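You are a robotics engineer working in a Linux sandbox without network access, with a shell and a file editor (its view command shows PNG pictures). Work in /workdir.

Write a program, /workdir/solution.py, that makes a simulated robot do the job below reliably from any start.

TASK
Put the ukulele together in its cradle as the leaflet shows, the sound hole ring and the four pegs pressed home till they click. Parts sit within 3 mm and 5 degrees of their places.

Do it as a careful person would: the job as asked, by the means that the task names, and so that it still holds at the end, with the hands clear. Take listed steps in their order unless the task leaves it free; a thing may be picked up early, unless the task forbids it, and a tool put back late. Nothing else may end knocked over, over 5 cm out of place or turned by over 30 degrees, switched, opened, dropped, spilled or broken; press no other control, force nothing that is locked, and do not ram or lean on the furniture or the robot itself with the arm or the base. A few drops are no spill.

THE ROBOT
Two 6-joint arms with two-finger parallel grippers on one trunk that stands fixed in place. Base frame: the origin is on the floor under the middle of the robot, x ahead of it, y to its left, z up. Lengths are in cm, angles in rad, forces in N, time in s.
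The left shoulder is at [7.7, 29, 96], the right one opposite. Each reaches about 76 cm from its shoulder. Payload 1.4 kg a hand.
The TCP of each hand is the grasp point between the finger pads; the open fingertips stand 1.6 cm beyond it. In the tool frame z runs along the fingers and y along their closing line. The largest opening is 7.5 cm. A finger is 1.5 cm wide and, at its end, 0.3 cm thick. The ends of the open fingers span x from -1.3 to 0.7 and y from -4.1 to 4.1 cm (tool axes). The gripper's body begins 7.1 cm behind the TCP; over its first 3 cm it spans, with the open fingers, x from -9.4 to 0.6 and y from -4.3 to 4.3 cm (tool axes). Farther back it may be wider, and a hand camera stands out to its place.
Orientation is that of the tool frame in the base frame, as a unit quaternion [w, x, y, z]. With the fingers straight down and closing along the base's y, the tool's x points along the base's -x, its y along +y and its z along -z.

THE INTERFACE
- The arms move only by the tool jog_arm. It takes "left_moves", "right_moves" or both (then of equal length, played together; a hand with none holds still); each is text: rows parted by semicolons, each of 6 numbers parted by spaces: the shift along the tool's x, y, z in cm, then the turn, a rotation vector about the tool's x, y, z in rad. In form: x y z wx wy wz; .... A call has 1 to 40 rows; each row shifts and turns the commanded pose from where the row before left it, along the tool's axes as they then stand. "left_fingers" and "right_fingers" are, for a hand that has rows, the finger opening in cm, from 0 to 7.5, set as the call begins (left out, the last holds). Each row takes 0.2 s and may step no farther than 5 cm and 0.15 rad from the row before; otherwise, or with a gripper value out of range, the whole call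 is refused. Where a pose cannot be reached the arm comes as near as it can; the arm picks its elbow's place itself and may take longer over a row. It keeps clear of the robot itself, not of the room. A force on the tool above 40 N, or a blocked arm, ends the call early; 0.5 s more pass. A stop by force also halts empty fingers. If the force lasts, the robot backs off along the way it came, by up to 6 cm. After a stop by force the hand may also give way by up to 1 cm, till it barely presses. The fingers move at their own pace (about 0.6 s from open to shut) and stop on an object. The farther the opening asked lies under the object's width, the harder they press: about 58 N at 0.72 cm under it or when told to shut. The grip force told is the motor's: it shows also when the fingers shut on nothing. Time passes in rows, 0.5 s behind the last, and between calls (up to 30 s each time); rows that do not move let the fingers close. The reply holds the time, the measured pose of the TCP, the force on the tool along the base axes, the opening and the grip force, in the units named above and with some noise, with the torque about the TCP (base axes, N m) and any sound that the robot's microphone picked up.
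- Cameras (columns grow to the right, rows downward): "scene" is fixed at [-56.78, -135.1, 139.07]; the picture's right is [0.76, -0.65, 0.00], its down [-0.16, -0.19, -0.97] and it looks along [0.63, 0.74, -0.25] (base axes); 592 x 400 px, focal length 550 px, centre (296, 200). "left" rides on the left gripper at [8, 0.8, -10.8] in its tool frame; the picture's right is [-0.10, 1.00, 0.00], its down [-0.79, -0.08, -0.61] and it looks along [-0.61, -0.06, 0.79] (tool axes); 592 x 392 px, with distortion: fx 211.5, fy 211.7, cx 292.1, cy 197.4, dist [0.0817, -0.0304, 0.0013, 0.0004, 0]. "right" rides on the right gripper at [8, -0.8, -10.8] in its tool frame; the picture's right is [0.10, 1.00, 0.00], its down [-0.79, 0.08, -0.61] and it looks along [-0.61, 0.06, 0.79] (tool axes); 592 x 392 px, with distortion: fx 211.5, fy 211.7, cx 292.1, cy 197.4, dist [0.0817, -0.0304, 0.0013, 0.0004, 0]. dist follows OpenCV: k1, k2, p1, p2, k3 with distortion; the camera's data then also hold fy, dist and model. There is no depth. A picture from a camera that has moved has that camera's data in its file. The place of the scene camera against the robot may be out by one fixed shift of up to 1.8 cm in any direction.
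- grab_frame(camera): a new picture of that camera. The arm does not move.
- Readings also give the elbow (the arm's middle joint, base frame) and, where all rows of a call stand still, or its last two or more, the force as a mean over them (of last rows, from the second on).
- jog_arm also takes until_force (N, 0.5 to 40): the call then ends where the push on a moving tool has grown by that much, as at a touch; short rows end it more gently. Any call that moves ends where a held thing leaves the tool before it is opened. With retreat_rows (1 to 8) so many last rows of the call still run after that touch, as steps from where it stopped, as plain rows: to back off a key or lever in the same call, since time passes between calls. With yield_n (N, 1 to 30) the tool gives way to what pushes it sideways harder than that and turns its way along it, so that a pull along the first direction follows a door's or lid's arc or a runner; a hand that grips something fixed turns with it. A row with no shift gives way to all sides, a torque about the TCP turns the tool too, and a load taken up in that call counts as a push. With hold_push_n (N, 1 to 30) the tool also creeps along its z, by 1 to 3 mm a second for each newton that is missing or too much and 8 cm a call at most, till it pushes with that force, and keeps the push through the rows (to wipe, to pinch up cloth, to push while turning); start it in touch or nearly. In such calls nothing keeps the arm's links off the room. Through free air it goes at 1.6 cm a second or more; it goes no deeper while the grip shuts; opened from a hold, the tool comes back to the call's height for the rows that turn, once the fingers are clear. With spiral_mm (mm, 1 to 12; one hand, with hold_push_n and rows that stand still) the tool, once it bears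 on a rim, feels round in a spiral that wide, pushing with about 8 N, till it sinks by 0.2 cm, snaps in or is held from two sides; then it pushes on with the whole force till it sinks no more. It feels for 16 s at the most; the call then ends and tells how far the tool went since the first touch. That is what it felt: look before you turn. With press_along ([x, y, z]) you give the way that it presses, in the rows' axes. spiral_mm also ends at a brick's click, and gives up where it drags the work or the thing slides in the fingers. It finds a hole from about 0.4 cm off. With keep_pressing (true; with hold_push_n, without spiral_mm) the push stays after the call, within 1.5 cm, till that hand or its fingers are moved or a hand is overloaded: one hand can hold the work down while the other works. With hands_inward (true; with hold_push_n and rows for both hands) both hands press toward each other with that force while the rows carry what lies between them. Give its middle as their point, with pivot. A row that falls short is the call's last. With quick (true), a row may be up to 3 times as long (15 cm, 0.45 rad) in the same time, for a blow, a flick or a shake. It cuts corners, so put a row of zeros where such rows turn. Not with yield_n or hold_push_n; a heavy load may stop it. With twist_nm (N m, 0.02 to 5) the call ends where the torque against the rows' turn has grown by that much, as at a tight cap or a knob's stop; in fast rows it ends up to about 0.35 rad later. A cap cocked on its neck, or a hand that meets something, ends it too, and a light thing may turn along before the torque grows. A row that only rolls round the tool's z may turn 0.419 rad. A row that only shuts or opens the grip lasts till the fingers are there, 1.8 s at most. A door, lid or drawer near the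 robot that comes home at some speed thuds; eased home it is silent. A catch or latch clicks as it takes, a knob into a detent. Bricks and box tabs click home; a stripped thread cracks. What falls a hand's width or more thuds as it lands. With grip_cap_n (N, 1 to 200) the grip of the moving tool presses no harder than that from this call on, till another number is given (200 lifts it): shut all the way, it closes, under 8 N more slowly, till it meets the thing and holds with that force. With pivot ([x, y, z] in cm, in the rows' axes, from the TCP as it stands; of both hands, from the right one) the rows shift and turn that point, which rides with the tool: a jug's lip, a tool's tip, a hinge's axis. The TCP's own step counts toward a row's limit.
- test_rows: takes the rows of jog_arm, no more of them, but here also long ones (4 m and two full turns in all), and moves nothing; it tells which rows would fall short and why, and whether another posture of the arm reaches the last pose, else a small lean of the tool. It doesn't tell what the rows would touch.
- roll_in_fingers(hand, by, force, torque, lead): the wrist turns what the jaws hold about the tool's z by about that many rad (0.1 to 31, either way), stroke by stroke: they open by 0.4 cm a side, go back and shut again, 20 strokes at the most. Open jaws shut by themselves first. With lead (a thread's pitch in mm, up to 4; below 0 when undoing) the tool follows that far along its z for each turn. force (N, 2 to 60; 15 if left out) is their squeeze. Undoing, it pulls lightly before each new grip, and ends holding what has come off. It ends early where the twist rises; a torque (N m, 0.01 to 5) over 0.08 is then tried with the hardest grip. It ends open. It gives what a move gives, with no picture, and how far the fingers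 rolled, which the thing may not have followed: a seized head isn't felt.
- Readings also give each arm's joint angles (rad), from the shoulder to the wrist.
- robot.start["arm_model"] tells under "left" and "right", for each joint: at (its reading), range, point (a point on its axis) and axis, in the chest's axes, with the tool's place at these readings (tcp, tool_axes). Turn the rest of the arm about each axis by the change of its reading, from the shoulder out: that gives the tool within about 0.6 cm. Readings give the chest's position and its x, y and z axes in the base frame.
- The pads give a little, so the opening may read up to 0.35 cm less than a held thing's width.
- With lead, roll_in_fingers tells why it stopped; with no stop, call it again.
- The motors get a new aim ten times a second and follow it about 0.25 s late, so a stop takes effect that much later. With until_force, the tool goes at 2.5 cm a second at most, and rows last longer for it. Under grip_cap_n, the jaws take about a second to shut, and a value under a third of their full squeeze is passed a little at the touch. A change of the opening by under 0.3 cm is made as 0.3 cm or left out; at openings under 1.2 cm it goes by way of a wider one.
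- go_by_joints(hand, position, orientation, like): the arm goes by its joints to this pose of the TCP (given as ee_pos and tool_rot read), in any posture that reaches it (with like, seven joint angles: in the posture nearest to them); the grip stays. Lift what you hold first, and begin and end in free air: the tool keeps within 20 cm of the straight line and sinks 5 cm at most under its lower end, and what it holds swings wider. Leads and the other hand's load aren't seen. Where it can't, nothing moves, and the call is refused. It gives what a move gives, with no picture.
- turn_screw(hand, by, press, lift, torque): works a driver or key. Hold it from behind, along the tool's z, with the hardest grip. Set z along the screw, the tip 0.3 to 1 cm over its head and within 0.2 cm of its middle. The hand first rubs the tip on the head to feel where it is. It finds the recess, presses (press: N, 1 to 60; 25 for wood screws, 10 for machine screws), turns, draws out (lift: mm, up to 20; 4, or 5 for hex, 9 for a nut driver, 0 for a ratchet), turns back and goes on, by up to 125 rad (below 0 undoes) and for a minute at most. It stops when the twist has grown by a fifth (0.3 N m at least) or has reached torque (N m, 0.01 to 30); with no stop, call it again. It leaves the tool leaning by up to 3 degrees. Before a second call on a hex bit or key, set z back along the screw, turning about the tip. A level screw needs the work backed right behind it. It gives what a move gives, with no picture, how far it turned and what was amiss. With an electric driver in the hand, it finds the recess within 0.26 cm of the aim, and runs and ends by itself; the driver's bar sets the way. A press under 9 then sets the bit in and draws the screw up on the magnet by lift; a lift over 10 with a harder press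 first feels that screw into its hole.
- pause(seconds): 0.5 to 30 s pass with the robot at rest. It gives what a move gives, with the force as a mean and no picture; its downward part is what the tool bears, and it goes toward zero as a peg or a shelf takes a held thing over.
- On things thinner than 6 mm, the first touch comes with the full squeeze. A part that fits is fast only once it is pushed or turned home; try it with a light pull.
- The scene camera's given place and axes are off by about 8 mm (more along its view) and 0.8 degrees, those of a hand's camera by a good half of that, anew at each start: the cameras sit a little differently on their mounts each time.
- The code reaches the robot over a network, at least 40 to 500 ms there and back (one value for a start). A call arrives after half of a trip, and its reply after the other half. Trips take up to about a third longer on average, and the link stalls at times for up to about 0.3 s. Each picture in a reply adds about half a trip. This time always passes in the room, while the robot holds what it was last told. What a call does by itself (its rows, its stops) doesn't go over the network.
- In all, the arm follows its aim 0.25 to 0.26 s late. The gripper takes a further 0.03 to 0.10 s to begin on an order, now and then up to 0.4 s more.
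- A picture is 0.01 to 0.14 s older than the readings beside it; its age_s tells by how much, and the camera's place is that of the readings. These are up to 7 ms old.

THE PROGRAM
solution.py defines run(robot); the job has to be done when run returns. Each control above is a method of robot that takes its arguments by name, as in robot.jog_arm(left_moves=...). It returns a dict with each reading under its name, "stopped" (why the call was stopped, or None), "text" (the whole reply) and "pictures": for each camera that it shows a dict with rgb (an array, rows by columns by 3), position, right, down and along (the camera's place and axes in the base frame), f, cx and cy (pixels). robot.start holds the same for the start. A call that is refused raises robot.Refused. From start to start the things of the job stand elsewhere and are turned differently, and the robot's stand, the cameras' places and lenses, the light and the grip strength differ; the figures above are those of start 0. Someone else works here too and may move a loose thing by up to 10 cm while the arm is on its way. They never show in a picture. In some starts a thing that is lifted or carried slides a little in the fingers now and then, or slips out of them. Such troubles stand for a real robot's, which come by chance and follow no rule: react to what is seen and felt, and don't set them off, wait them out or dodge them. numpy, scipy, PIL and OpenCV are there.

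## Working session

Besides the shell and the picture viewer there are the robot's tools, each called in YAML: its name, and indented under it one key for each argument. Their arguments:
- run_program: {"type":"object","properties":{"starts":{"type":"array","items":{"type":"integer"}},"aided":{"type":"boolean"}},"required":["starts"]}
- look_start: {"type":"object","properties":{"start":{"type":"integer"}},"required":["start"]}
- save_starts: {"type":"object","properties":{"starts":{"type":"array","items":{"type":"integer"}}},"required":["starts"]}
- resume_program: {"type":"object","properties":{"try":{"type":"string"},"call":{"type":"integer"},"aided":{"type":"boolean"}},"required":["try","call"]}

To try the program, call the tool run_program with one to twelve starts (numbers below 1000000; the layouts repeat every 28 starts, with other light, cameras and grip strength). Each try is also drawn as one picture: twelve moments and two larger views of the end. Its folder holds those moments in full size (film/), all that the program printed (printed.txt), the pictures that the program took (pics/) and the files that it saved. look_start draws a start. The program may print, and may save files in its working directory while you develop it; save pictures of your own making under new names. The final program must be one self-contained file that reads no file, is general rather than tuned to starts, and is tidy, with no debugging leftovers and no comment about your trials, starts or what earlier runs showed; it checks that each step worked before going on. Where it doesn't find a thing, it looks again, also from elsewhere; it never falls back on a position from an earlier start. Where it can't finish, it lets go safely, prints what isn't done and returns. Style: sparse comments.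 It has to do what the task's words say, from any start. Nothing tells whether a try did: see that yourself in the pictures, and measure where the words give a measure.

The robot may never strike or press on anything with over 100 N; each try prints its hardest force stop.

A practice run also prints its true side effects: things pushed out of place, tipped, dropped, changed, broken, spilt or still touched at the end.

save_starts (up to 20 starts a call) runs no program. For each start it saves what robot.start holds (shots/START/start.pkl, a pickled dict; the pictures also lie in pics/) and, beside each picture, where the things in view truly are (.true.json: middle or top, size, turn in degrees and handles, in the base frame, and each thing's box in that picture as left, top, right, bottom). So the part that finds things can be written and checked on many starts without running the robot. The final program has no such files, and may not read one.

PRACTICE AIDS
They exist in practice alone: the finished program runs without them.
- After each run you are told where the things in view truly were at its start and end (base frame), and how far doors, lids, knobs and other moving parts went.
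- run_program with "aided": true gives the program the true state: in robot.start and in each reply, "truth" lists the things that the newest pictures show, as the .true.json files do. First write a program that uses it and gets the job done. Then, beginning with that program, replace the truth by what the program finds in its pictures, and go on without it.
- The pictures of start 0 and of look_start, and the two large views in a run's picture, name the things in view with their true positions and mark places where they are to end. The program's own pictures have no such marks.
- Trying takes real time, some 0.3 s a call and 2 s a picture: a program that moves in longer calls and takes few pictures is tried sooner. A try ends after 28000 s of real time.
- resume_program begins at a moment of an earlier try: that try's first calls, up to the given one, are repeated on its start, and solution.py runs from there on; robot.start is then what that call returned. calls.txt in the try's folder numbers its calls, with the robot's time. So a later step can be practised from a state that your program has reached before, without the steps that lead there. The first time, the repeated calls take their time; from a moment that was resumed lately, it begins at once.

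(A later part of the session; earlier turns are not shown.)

View /workdir/dev/m.jpg

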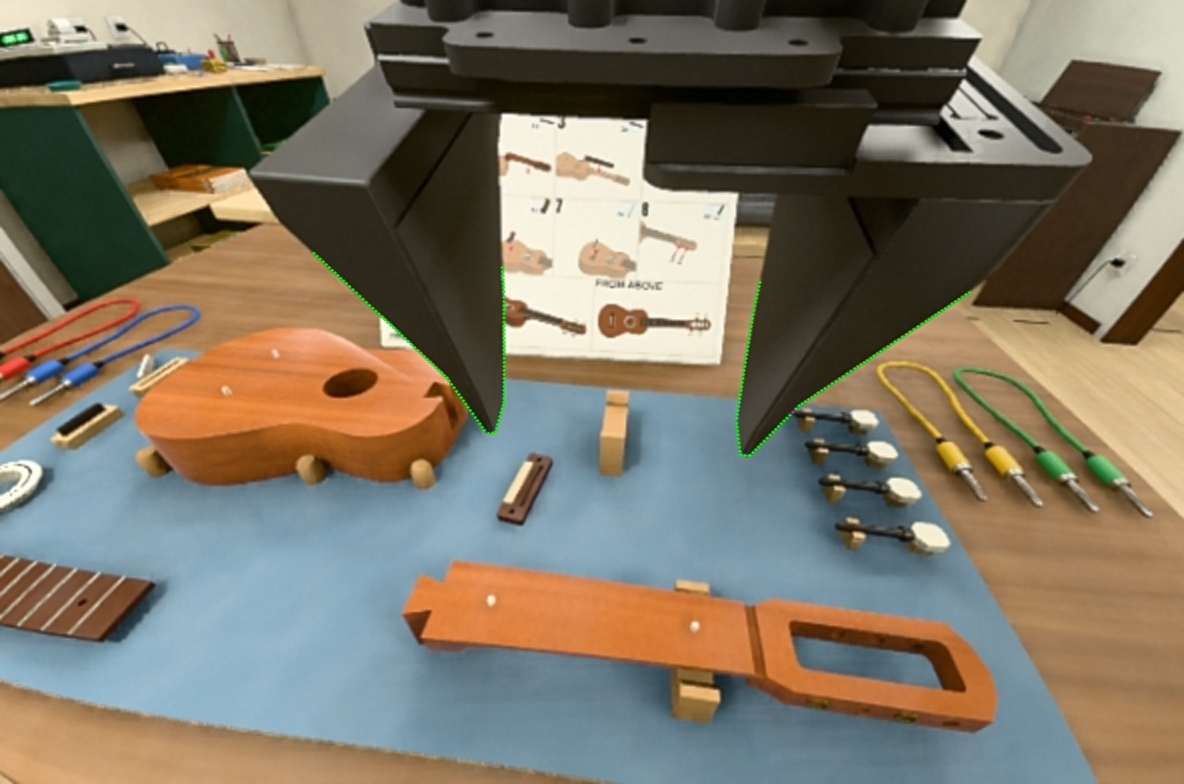

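```bash
cd /workdir; wc -l dev/src/*.py dev/*.py
```

```text
    75 dev/src/a_base.py
   271 dev/src/b_shapes.py
   193 dev/src/c_vision.py
   226 dev/src/d_arm.py
   118 dev/src/e_find.py
   129 dev/src/f_parts.py
   168 dev/src/g_space.py
   243 dev/src/h_scene.py
   148 dev/src/i_job.py
  1022 dev/_all.py
    53 dev/ba.py
    12 dev/build.py
    15 dev/common.py
    23 dev/fing.py
    11 dev/fitfing.py
    59 dev/fitpar.py
    24 dev/kin1.py
    11 dev/layouts.py
    15 dev/mont.py
    17 dev/ortho.py
   119 dev/pts.py
    29 dev/run_a.py
    22 dev/run_c.py
    20 dev/run_fing.py
    60 dev/run_parts.py
    20 dev/run_rep.py
    27 dev/run_survey.py
    29 dev/surv.py
    17 dev/t1.py
     7 dev/t10.py
    18 dev/t2.py
     9 dev/t3.py
    10 dev/t4.py
    32 dev/t5.py
    12 dev/t6.py
    16 dev/t7.py
    33 dev/t8.py
     9 dev/t9.py
    17 dev/tab.py
     9 dev/viz.py
    77 dev/xlib.py
  3425 total
```

```bash
cd /workdir/dev; cat src/a_base.py src/b_shapes.py src/c_vision.py
```

```text
"""Assembles the ukulele kit.

Lengths are in cm. The world frame is the work board's: its origin lies on the board under the
middle of the body, x points away from the robot, y to the body's tail, z up.
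"""
import collections
import itertools

import cv2
import numpy as np
from scipy.spatial import ConvexHull, cKDTree
from scipy.spatial.transform import Rotation

DEG = np.pi / 180
X, Y, Z = np.eye(3)


def rot(vector):
    return Rotation.from_rotvec(vector).as_matrix()


def rotvec(matrix):
    return Rotation.from_matrix(matrix).as_rotvec()


def pose(place=(0, 0, 0), turn=None):
    T = np.eye(4)
    T[:3, 3] = place
    if turn is not None:
        T[:3, :3] = turn
    return T


def inv(T):
    return pose(-T[:3, :3].T @ T[:3, 3], T[:3, :3].T)


def step(d):
    return pose(d[:3], rot(d[3:]))


def gap(A, B):
    """The shift and turn, in A's axes, that lead from pose A to pose B."""
    D = inv(A) @ B
    return np.r_[D[:3, 3], rotvec(D[:3, :3])]


def apply(T, points):
    return np.asarray(points, float) @ T[:3, :3].T + T[:3, 3]


def backed(T, distance):
    return T @ pose(-distance * Z)


def moved(T, by):
    return pose(by) @ T


def norm(vectors):
    return np.linalg.norm(vectors, axis=-1)


def unit(vectors):
    return vectors / (norm(vectors)[..., None] + 1e-12)


def spread(shift, turn):
    """Covariance of a pose from deviations in cm and degrees."""
    return np.diag(np.r_[np.broadcast_to(shift, 3), np.broadcast_to(turn, 3) * DEG] ** 2)


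LOG = open('log.txt', 'w') if __name__ != 'S' else None #DEV
def log(*a): #DEV
    if LOG: print(*[np.array2string(np.asarray(x), precision=2, suppress_small=True, max_line_width=200, floatmode='fixed') if isinstance(x, (float, np.ndarray, np.floating)) else x for x in a], file=LOG, flush=True) #DEV
# ---------------------------------------------------------------- shapes

FELT, WOOD, ROSE, BONE, BLACK, MAPLE, CREAM, TABLE, BRASS, HAND, DARK, ROOM = range(12)
COLOURS = np.array([(77, 100, 118), (163, 93, 52), (76, 52, 42), (195, 190, 175), (38, 38, 40),
                    (157, 127, 82), (186, 166, 131), (134, 103, 77), (165, 120, 30), (58, 56, 53),
                    (36, 16, 5), (150, 140, 115)], float)


def area_vector(loop):
    return np.cross(loop, np.roll(loop, -1, -2)).sum(-2) / 2


def level(outline, z):
    return np.c_[outline, np.full(len(outline), z)]


def circle(radius, x=0., y=0., n=12):
    a = (np.arange(n) + .5) * 2 * np.pi / n
    return np.c_[np.cos(a), np.sin(a)] * radius * (1 + 3.3 / n ** 2) + (x, y)


def rectangle(x0, x1, y0, y1):
    return np.array([(x0, y0), (x1, y0), (x1, y1), (x0, y1)], float)


def mirrored(half):
    half = np.array(half, float)
    return np.r_[half, half[::-1] * (-1, 1)]


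def rounded(line):
    pairs = np.stack([.75 * line[:-1] + .25 * line[1:], .25 * line[:-1] + .75 * line[1:]], 1)
    return np.r_[line[:1], pairs.reshape(-1, 2)[1:-1], line[-1:]]


class Shape:
    """A solid as flat faces, with the edges between them."""

    def __init__(self):
        self.faces, self.edges, self.bold = [], [], None

    def loft(self, rings, material, bore=None):
        rings = np.array(rings, float)
        axis = unit(area_vector(rings[0]))
        if axis @ (rings[-1] - rings[0]).sum(0) < 0:
            rings, axis = rings[:, ::-1], -axis
        walls = [rings]
        if bore is not None:
            bore = np.array(bore, float)
            walls.append(bore[:, ::-1] if area_vector(bore[0]) @ axis > 0 else bore)
        self.faces.append(([w[0][::-1] for w in walls], -axis, material))
        self.faces.append(([w[-1] for w in walls], axis, material))
        for w in walls:
            ahead = np.roll(w, -1, 1)
            quads = np.stack([w[:-1], ahead[:-1], ahead[1:], w[1:]], 2)
            normals = unit(area_vector(quads))
            self.faces += [([q], n, material) for q, n in zip(quads.reshape(-1, 4, 3), normals.reshape(-1, 3))]
            cap = np.broadcast_to(axis, normals[:1].shape)
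            around = np.stack([w, ahead, np.r_[-cap, normals], np.r_[normals, cap]], 2)
            along = np.stack([w[:-1], w[1:], np.roll(normals, 1, 1), normals], 2)
            self.edges += [around.reshape(-1, 4, 3), along.reshape(-1, 4, 3)]
        return self

    def prism(self, outline, z0, z1, material, bore=None):
        bore = None if bore is None else [level(bore, z0), level(bore, z1)]
        return self.loft([level(outline, z0), level(outline, z1)], material, bore)

    def box(self, x0, x1, y0, y1, z0, z1, material):
        return self.prism(rectangle(x0, x1, y0, y1), z0, z1, material)

    def pin(self, x, y, z):
        return self.loft([level(circle(r, x, y, 8), z + h) for r, h in ((v(0.22), 0), (v(0.21), v(0.36)), (v(0.16), v(0.52)))], BONE)

    def mark(self, loop, normal, material, hole=None):
        loops = [l if (area_vector(l) @ normal > 0) == (k == 0) else l[::-1]
                 for k, l in enumerate([loop] if hole is None else [loop, hole])]
        loops = [l + .004 * normal for l in loops]
        self.faces.append((loops, normal, material))
        for l in loops:
            self.edges.append(np.stack([l, np.roll(l, -1, 0), 0 * l + normal, 0 * l - normal], 1))
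        return self

    def done(self):
        fans = [[(f[0][0], a, b) for l in f for a, b in zip(l, np.roll(l, -1, 0))][1:] if len(f) > 1 else
                [(f[0][0], a, b) for a, b in zip(f[0][1:-1], f[0][2:])] for f, _, _ in self.faces]
        self.triangles = np.array([t for fan in fans for t in fan])
        self.counts = np.array([len(fan) for fan in fans])
        self.centres = np.array([f[0].mean(0) for f, _, _ in self.faces])
        self.normals = np.array([n for _, n, _ in self.faces])
        self.materials = np.array([m for _, _, m in self.faces])
        self.edges = np.concatenate(self.edges)
        self.sharp = (self.edges[:, 2] * self.edges[:, 3]).sum(1) < .65
        self.low, self.high = self.edges[:, :2].min((0, 1)), self.edges[:, :2].max((0, 1))
        self.points = np.concatenate([np.linspace(a, b, 1 + int(norm(b - a)), endpoint=False) for a, b in self.edges[:, :2]])
        self.points = self.points[np.unique(np.round(self.points / .4), axis=0, return_index=True)[1]]
        return self

    def cast(self, origin, rays):
        """Depth and face number where rays from one point first meet the solid."""
        depth, face = np.full(len(rays), np.inf), np.zeros(len(rays), int)
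        ends = (np.array([self.low - .01, self.high + .01]) - origin)[:, None] / (rays + 1e-12)
        near = np.flatnonzero(ends.max(0).min(1) > np.maximum(ends.min(0).max(1), 0))
        height = ((self.centres - origin) * self.normals).sum(1)
        front = np.flatnonzero(height < 0)
        if len(near) and len(front):
            corners = self.triangles[np.repeat(height < 0, self.counts)] - origin
            sides = np.cross(corners, np.roll(corners, -1, 1))
            volume = (sides[:, 0] * corners[:, 2]).sum(1)
            sign = np.where(abs(volume) > 1e-9, np.sign(volume), 0)
            sides, d = (sides * sign[:, None, None]).astype(np.float32), rays[near].T.astype(np.float32)
            inside = (sides[:, 0] @ d >= 0) & (sides[:, 1] @ d >= 0) & (sides[:, 2] @ d >= 0)
            starts = np.cumsum(self.counts[front]) - self.counts[front]
            f, r = np.nonzero(np.add.reduceat(inside * sign.astype(np.int8)[:, None], starts, dtype=np.int8))
            f, r = front[f], near[r]
            t = abs(height[f] / ((self.normals[f] * rays[r]).sum(1) - 1e-12))
            order = np.argsort(-t)
            depth[r[order]], face[r[order]] = t[order], f[order]
        return depth, face


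TOP = 5.6
TABLE_Z = -.9
SOUND_HOLE_Y = v(-3.54)
BRIDGE_PIN = (v(2.8), v(5.14))
NECK_PINS = (v(-3.31), v(-14.93))
NECK_DEPTH = v(4.15)
GROOVE = (v(-17.87), v(-18.47))
HEAD_HALF = 2.3
PEG_HOLES = v(-21.08) + v(-2.12) * np.arange(4)
PEG_HOLE_Z = v(-1.01)
PEG_RESTS = -6.7 + 4.2 * np.arange(4)


def board_shape():
    s = Shape().box(-22.5, 9.5, -54, 26, TABLE_Z, 0, TABLE).done()
    s.materials[1] = FELT
    return s


def table_shape():
    return Shape().box(-29, 50, -90, 60, TABLE_Z - 3, TABLE_Z, TABLE).done()


def body_shape():
    side = rounded(np.array([
        (.5, v(11.84)), (2, v(11.74)), (3.6, v(11.41)), (5, v(10.77)), (v(6.34), 9.8), (v(7.35), 8.4), (v(7.82), 6.8),
        (v(7.98), 5.2), (v(7.63), 3.5), (v(7.05), 1.8), (v(6.25), 0), (v(5.39), -1.4), (v(5.1), -2.7), (v(5.49), -4.2),
        (v(5.79), -6), (v(6.13), -7.8), (v(5.81), -9.2), (v(5.2), -10.4), (4.1, v(-11.36)), (2.8, v(-11.9)), (2, -12)]))
    s = Shape().prism(mirrored(side), 0, TOP - NECK_DEPTH, WOOD)
    s.prism(mirrored(np.r_[side, [(v(0.79), -12), (v(1.19), v(-10.41))]]), TOP - NECK_DEPTH, TOP, WOOD)
    s.mark(level(circle(v(2.12), 0, SOUND_HOLE_Y, 24), TOP), Z, DARK)
    return s.pin(BRIDGE_PIN[0], BRIDGE_PIN[1], TOP).pin(-BRIDGE_PIN[0], BRIDGE_PIN[1], TOP).done()


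def cradle_shape():
    s, height, radius = Shape(), v(2.12), v(0.73)
    for x, y in ((v(6.21), v(-2.2)), (v(5.64), v(-11.33)), (v(6.91), v(10.54))):
        s.prism(circle(radius, x, y), 0, height, MAPLE).prism(circle(radius, -x, y), 0, height, MAPLE)
    return s.done()


def crutch_shape(x, y0, y1, outer, inner, seat, top):
    outline = mirrored([(outer, 0), (outer, top), (inner, top), (inner, seat)]) + (x, 0)
    return Shape().loft([level(outline, y)[:, [0, 2, 1]] for y in (y0, y1)], MAPLE).done()


def peg_rests_shape():
    s, fork = Shape(), mirrored([(v(0.78), 0), (v(0.8), v(1.72)), (v(0.42), v(1.73)), (.3, 1.3)])
    y0, y1, half, y2, y3, top = v(-45.2), v(-46.04), v(0.38), v(-49.93), v(-51.31), v(1.25)
    for x in PEG_RESTS:
        s.loft([level(fork + (x, 0), y)[:, [0, 2, 1]] for y in (y0, y1)], MAPLE)
        s.box(x - half, x + half, y3, y2, 0, top, MAPLE)
    return s.done()


def holder_shape(x, length):
    return Shape().box(x - length, x + length, 19.7, 21.3, 0, v(1.06), MAPLE).done()


def rails_shape():
    return Shape().box(-19.8, -16.2, 19, 20, 0, .8, MAPLE).box(-19.8, -16.2, 4, 5, 0, .8, MAPLE).done()


def neck_shape():
    """Origin: the middle of the shoulder's top edge."""
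    def section(y, half, side, depth, foot, top=0.):
        return level(mirrored([(half, top), (half, -side), (.8 * half + .2 * foot, -.4 * side - .6 * depth), (foot, -depth)]), y)[:, [0, 2, 1]]

    wide, narrow, thick, floor = v(2.2), v(1.81), v(1.82), v(-0.32)
    half = lambda y: wide + (narrow - wide) * y / GROOVE[0]
    s = Shape().loft([section(0, wide, v(0.87), NECK_DEPTH, v(0.65)), section(-1.5, half(-1.5), v(0.56), NECK_DEPTH, v(0.9)),
                      section(-3.2, half(-3.2), v(0.66), v(1.53), v(0.9)), section(-5, half(-5), v(0.48), v(1.28), v(1)),
                      section(GROOVE[0], narrow, v(0.28), v(1.57), v(0.57))], WOOD)
    s.prism(mirrored([(v(1.15), 1.5), (v(0.77), 0)]), -NECK_DEPTH, 0, WOOD)
    s.box(-narrow, narrow, GROOVE[1], GROOVE[0], -thick, floor, WOOD)
    head = mirrored([(narrow, GROOVE[1]), (HEAD_HALF, v(-19.85)), (HEAD_HALF, v(-28.94)), (v(0.74), -30)])
    half_slot, y0, y1 = v(1.19), v(-20.19), v(-28.37)
    s.prism(head, -thick, 0, WOOD, mirrored([(half_slot - .25, y0), (half_slot, y0 - .25), (half_slot, y1 + .25), (half_slot - .25, y1)]))
    for k, y in enumerate(PEG_HOLES):
        for side in (-1, 1):
            ring = lambda r: level(circle(r, y, PEG_HOLE_Z), side * HEAD_HALF)[:, [2, 0, 1]]
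            s.mark(ring(v(0.37)), side * X, DARK)
            if (k % 2 == 0) == (side < 0):
                s.mark(ring(v(0.58)), side * X, BRASS, ring(.36))
    return s.pin(0, NECK_PINS[0], 0).pin(0, NECK_PINS[1], 0).done()


def fretboard_shape():
    """Origin: on the underside, over the neck's origin."""
    end, top = v(-17.91), v(0.52)
    s = Shape().prism(mirrored([(v(2.26), end + 21), (v(1.78), end)]), 0, top, ROSE)
    for y in NECK_PINS:
        s.mark(level(circle(v(0.22), 0, y), top), Z, DARK)
    s.bold, half = sum(map(len, s.edges)), .07
    for y in v(-17.92) + v(34.57) * (1 - 2 ** (-np.arange(1, 16) / 12)):
        s.mark(level(rectangle(-1.75, 1.75, y - half, y + half), top + .04), Z, BONE)
    return s.done()


def strip_shape(length, thickness, material):
    return Shape().box(-length / 2, length / 2, -thickness / 2, thickness / 2, 0, 1.1, material).done()


def ring_shape():
    """Origin: the middle of the flange's underside."""
    top, foot, inner = v(0.32), v(-0.78), circle(v(1.77), n=28)
    outside = [level(circle(r, n=28), z) for r, z in ((2.08, foot), (2.08, 0), (2.8, 0), (2.8, top))]
    s = Shape().loft(outside, BONE, [level(inner, foot), level(inner, top)])
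    return s.mark(level(circle(v(2.37), n=28), top), Z, BLACK, level(circle(v(2.19), n=28), top)).done()


def bridge_shape():
    """Origin: on the underside, between the pin holes."""
    top, y0, y1 = v(0.8), v(-1.1), v(1.07)
    s = Shape().prism(mirrored([(3.25, y0), (3.4, y0 + .15), (3.4, y1 - .15), (3.25, y1)]), 0, top, ROSE)
    s.box(-v(2.22), v(2.14), v(0.3), v(1.03), top, v(0.91), CREAM)
    s.mark(level(rectangle(-v(2.25), v(2.23), v(-0.69), v(-0.33)), top), Z, DARK)
    for x in (-BRIDGE_PIN[0], BRIDGE_PIN[0]):
        s.mark(level(circle(v(0.22), x, 0), top), Z, DARK)
    return s.done()


def peg_shape():
    """Origin: the tip; the peg points along x."""
    turned = ((0, v(0.2)), (v(-0.27), v(0.29)), (v(-4.35), v(0.34)), (v(-4.38), v(0.53)), (v(-4.67), v(0.52)), (-5.1, v(0.41)))
    s = Shape().loft([level(circle(r), x)[:, [2, 0, 1]] for x, r in turned], BLACK)
    button = mirrored([(v(0.43), v(-5.12)), (.95, v(-5.69)), (.95, v(-6.88)), (v(0.45), -7.3)])[:, ::-1]
    return s.prism(button, -v(0.31), v(0.32), BONE).done()


def finger_shape(side):
    """In the tool's axes, with the pad at y = 0."""
    cuts = ((v(1.49), v(0.62), v(-0.58), v(-0.01), v(0.26)), (v(-1.13), v(0.61), v(-2.84), v(0.05), v(0.73)), (-5.5, .6, v(-6.25), v(0.38), v(2.56)))
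    return Shape().loft([level(rectangle(back, front, side * pad, side * thick), z) for z, front, back, pad, thick in cuts], HAND).done()


def palm_shape():
    s = Shape().box(-9.4, .9, -7, 7, -10, -5, HAND)
    return s.prism(circle(3.2, -4.4), -20, -10, HAND).done()


FIXTURES = dict(
    table=table_shape(), board=board_shape(), cradle=cradle_shape(),
    neck_rest=crutch_shape(0, v(-25.96), v(-28.05), v(2.93), v(2.41), v(3.79), v(4.92)),
    neck_stand=crutch_shape(-16.5, v(-31.99), v(-34.03), v(2.98), v(2.49), v(2.37), v(3.52)),
    peg_rests=peg_rests_shape(), nut_holder=holder_shape(-3.5, v(2.31)), saddle_holder=holder_shape(4, v(2.69)),
    rails=rails_shape())
SHAPES = dict(body=body_shape(), neck=neck_shape(), fretboard=fretboard_shape(), nut=strip_shape(3.6, v(0.51), BLACK),
              ring=ring_shape(), bridge=bridge_shape(), saddle=strip_shape(4.4, v(0.3), BONE), peg=peg_shape())
FINGERS = {side: finger_shape(side) for side in (-1, 1)}
PALM = palm_shape()
# ---------------------------------------------------------------- seeing

def tones(rgb):
    r, g, b = np.moveaxis(np.maximum(rgb, 0) + 6, -1, 0)
    return np.stack([np.log(r + g + b), (r - b) / (r + b), (r - g) / (r + g)], -1)


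def unlikeness(rgb):
    """For each material, how little each pixel looks like it."""
    rgb = cv2.GaussianBlur(rgb, (0, 0), .6)
    blue = rgb[(tones(rgb)[..., 1] < -.08) & (rgb.sum(2) > 120)]
    gain = COLOURS[FELT] / np.median(blue, 0) if len(blue) > 3000 else 1
    seen, known = tones(rgb * gain).astype(np.float32), tones(.9 * COLOURS).astype(np.float32)
    width = np.float32([.3, .06, .035]) + np.float32([0, .25, .25]) * abs(known)
    width[FELT, 0], width[WOOD, 0], width[BONE, 0] = .5, .45, .2
    return np.array([np.minimum((((seen - k) / w) ** 2).sum(2), 9) for k, w in zip(known, width)])


class Thing:
    """A shape at a pose in the world or, while it rides with a hand, in that hand's tool frame."""

    def __init__(self, name, shape, T=None, riding=False, mute=False):
        self.name, self.shape, self.riding, self.mute = name, shape, riding, mute
        self.T = np.eye(4) if T is None else T
        self.cov, self.riders = None, []

    def move_to(self, T):
        for rider in self.riders:
            rider.move_to(T @ inv(self.T) @ rider.T)
        self.T = T

    def group(self):
        return [self] + [thing for rider in self.riders for thing in rider.group()]


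def hand_things(opening, riding=True):
    fingers = [Thing('finger', FINGERS[s], pose(s * opening / 2 * Y), riding, mute=riding) for s in (-1, 1)]
    return fingers + [Thing('palm', PALM, None, riding, mute=True)]


class View:
    """A picture, with the pose of the tool in the world and of the camera on the tool."""

    def __init__(self, picture, T, mount):
        self.rgb = picture['rgb'].astype(np.float32)
        self.f = np.array([picture['f'], picture.get('fy', picture['f'])])
        self.centre = np.array([picture['cx'], picture['cy']])
        self.dist = picture.get('dist', np.zeros(5))
        self.T, self.mount, self.cov, self.cost = T, mount, None, unlikeness(self.rgb)

    def move_to(self, T):
        self.T = T

    def frame(self, thing):
        """From the thing's axes to the camera's."""
        return inv(self.mount if thing.riding else self.T @ self.mount) @ thing.T

    def range_of(self, thing):
        """Distance to the nearest point of a thing that is in the picture."""
        p = apply(self.frame(thing), thing.shape.points)
        return norm(p[(p[:, 2] > 1) & self.within(p[:, :2] / np.maximum(p[:, 2:], 1))]).min(initial=999)

    def pixels(self, u):
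        k1, k2, p1, p2, k3 = self.dist
        x, y = u[..., 0], u[..., 1]
        r = np.minimum(x * x + y * y, 3.2)
        bent = np.stack([x * k + 2 * p1 * x * y + p2 * (r + 2 * x * x), y * k + p1 * (r + 2 * y * y) + 2 * p2 * x * y], -1)
        return bent * self.f + self.centre

    def within(self, u, margin=3):
        p = self.pixels(u)
        return ((p > margin) & (p < np.array(self.rgb.shape[1::-1]) - 1 - margin)).all(-1)

    def colours(self, u):
        return cv2.remap(self.rgb, self.pixels(u).astype(np.float32), None, cv2.INTER_CUBIC, borderMode=cv2.BORDER_REPLICATE)

    def cast(self, things, u):
        """Depth, thing number, material and expected colour along rays of the camera."""
        rays = np.c_[u, np.ones(len(u))]
        depth, owner = np.full(len(u), np.inf), np.full(len(u), -1)
        material, upward = np.full(len(u), ROOM), np.ones(len(u))
        up = (self.T @ self.mount)[2, :3]
        for k, thing in enumerate(things):
            F = self.frame(thing)
            d, face = thing.shape.cast(inv(F)[:3, 3], rays @ F[:3, :3])
            hit = d < depth
            depth[hit], owner[hit], material[hit] = d[hit], k, thing.shape.materials[face[hit]]
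            upward[hit] = thing.shape.normals[face[hit]] @ F[:3, :3].T @ up
        return depth, owner, material, COLOURS[material] * (.56 + .44 * np.maximum(upward, -.3))[:, None]

    def outline(self, things, spacing=3., only=None, fine=True):
        """Points on the edges that should show, with the step in colour expected across each."""
        found = []
        for k, thing in enumerate(things):
            if thing.mute or (only is not None and thing not in only):
                continue
            F, edges = self.frame(thing), thing.shape.edges
            facing = (edges[:, 2:] * (inv(F)[:3, 3] - edges[:, :1])).sum(2) > 0
            index = np.flatnonzero(np.where(thing.shape.sharp, facing.any(1), facing[:, 0] != facing[:, 1])[:None if fine else thing.shape.bold])
            a, b = apply(F, edges[index, 0]), apply(F, edges[index, 1])
            pieces = np.ceil(norm(b - a) / 2).astype(int)
            e = np.repeat(np.arange(len(a)), pieces)
            start = (np.arange(len(e)) - np.repeat(np.cumsum(pieces) - pieces, pieces)) / pieces[e]
            p = a[e] + start[:, None] * (b - a)[e]
            q = p + (b - a)[e] / pieces[e, None]
            length = norm(p[:, :2] / np.maximum(p[:, 2:], 1) - q[:, :2] / np.maximum(q[:, 2:], 1)) * self.f[0]
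            length *= (np.minimum(p[:, 2], q[:, 2]) > 2) & (norm(p[:, :2] + q[:, :2]) < 1.9 * (p[:, 2] + q[:, 2]))
            total = np.r_[0, np.cumsum(length)]
            at = np.arange(spacing / 2, total[-1], spacing * (2 if norm(thing.shape.high - thing.shape.low) > 60 else 1))
            i = np.searchsorted(total, at) - 1
            share = start[i] + (at - total[i]) / length[i] / pieces[e[i]]
            e = e[i]
            found.append(np.c_[np.full(len(e), k), index[e], share, a[e] + share[:, None] * (b - a)[e], (b - a)[e]])
        found = np.concatenate(found) if found else np.zeros((0, 9))
        found = found[self.within(found[:, 3:5] / found[:, 5:6])]
        owner, point, along = found[:, 0].astype(int), found[:, 3:6], found[:, 6:]
        u = point[:, :2] / point[:, 2:]
        across = unit((along[:, :2] - u * along[:, 2:])[:, ::-1] * (1, -1))
        offset = across * .15 / self.f[0]
        depth, hit, material, colour = (v.reshape(2, len(u), *v.shape[1:]) for v in self.cast(things, np.r_[u - offset, u + offset]))
        change, ahead = colour[1] - colour[0], point[:, 2] - depth
        keep = (ahead.max(0) < .02 * point[:, 2]) & ((hit == owner) & (ahead > -.04 * point[:, 2])).any(0) & (norm(change) > 24)
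        trust = np.where(material[0] == material[1], .4, 1.) * np.where((material == ROOM).any(0), .4, 1.)
        return dict(owner=owner[keep], edge=found[keep, 1].astype(int), share=found[keep, 2], point=point[keep], u=u[keep],
                    across=across[keep], change=change[keep], trust=trust[keep])

    def profiles(self, line, reach):
        """How well the picture shows the expected step, at half pixels across each edge point."""
        s = np.arange(-reach - 1, reach + 1.25, .5)
        u = line['u'][:, None] + s[:, None] * line['across'][:, None] / self.f[0]
        side = line['across'][:, None, ::-1] * (1, -1) * .8 / self.f[0]
        colour = (self.colours(u - side) + self.colours(u) + self.colours(u + side)) / 3
        slope = (colour[:, 4:] - colour[:, :-4]) / 2
        size = norm(line['change'])[:, None]
        alike = np.maximum((slope * line['change'][:, None]).sum(2) / size, 0)
        return s[2:-2], alike / size * 6 * (alike / (norm(slope) + 1e-6)) ** 2 * self.within(u[:, 2:-2], 1)

    def matches(self, line, reach):
        """Offsets and strengths of the likeliest places of each edge point."""
        s, response = self.profiles(line, reach)
        before, here, after = response[:, :-2], response[:, 1:-1], response[:, 2:]
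        peak = (here > before) & (here >= after) & (here > .15)
        place = s[1:-1] + .25 * (before - after) / np.minimum(before - 2 * here + after, -1e-6)
        best = np.argsort(-here * peak, 1)[:, :4]
        strength = np.minimum(np.take_along_axis(here * peak, best, 1), 1.2) ** 1.5
        return np.where(strength > 0, np.take_along_axis(place, best, 1), 0), strength

    def slopes(self, things, line, point, free):
        """Pixels across each edge point for a unit of each free pose's shift and turn."""
        u = point[:, :2] / point[:, 2:]
        g = np.c_[line['across'], -(line['across'] * u).sum(1)] * self.f[0] / point[:, 2:]
        riding = np.array([t.riding for t in things])[line['owner']]
        blocks = []
        for body in free:
            F = inv(self.mount) if body is self else self.frame(body)
            local = g @ F[:3, :3]
            acts = -1. * ~riding if body is self else np.array([t in body.group() for t in things])[line['owner']]
            blocks.append(np.c_[local, np.cross(apply(inv(F), point), local)] * acts[:, None])
        return np.concatenate(blocks, 1)

    def fit(self, things, free, reaches=(6, 3), only=None, spacing=3.):
        """Moves the free poses (things, and the view itself) till the edges lie on the picture's.

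        Returns for each thing the share of its edge points that the picture bears out, and their number.
        """
        prior = [body.T for body in free]
        firmness = np.zeros((6 * len(free), 6 * len(free)))
        for k, body in enumerate(free):
            firmness[6 * k:6 * k + 6, 6 * k:6 * k + 6] = np.linalg.inv(body.cov)
        for reach in reaches:
            line = self.outline(things, spacing * (1.6 if reach > 8 else 1), only, reach < 4)
            if len(line['u']) < 6:
                return {thing: (0., 0) for thing in things}
            place, strength = self.matches(line, reach)
            J = self.slopes(things, line, line['point'], free)
            off = np.concatenate([gap(T, body.T) for T, body in zip(prior, free)])
            d = np.zeros(len(off))
            for width in np.r_[np.geomspace(reach / 2, max(reach / 8, .7), 6), max(reach / 8, .7)]:
                rest = place - (J @ d)[:, None]
                w = strength * np.exp(-.5 * (rest / width) ** 2)
                w *= line['trust'][:, None] / (w.sum(1, keepdims=True) + .25) / (1 + width ** 2 / 2)
                H = (J.T * w.sum(1)) @ J + firmness
                d = np.linalg.solve(H, J.T @ (w * place).sum(1) - firmness @ off)
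            for k, body in enumerate(free):
                body.move_to(body.T @ step(d[6 * k:6 * k + 6]))
        cov = np.linalg.inv(H)
        for k, body in enumerate(free):
            body.cov = cov[6 * k:6 * k + 6, 6 * k:6 * k + 6]
        met = ((abs(place - (J @ d)[:, None]) < 1.2) & (strength > .12)).any(1) * line['trust']
        count = np.bincount(line['owner'], line['trust'], len(things))
        share = np.bincount(line['owner'], met, len(things)) / np.maximum(count, 1e-6)
        return dict(zip(things, zip(share, count)))
```

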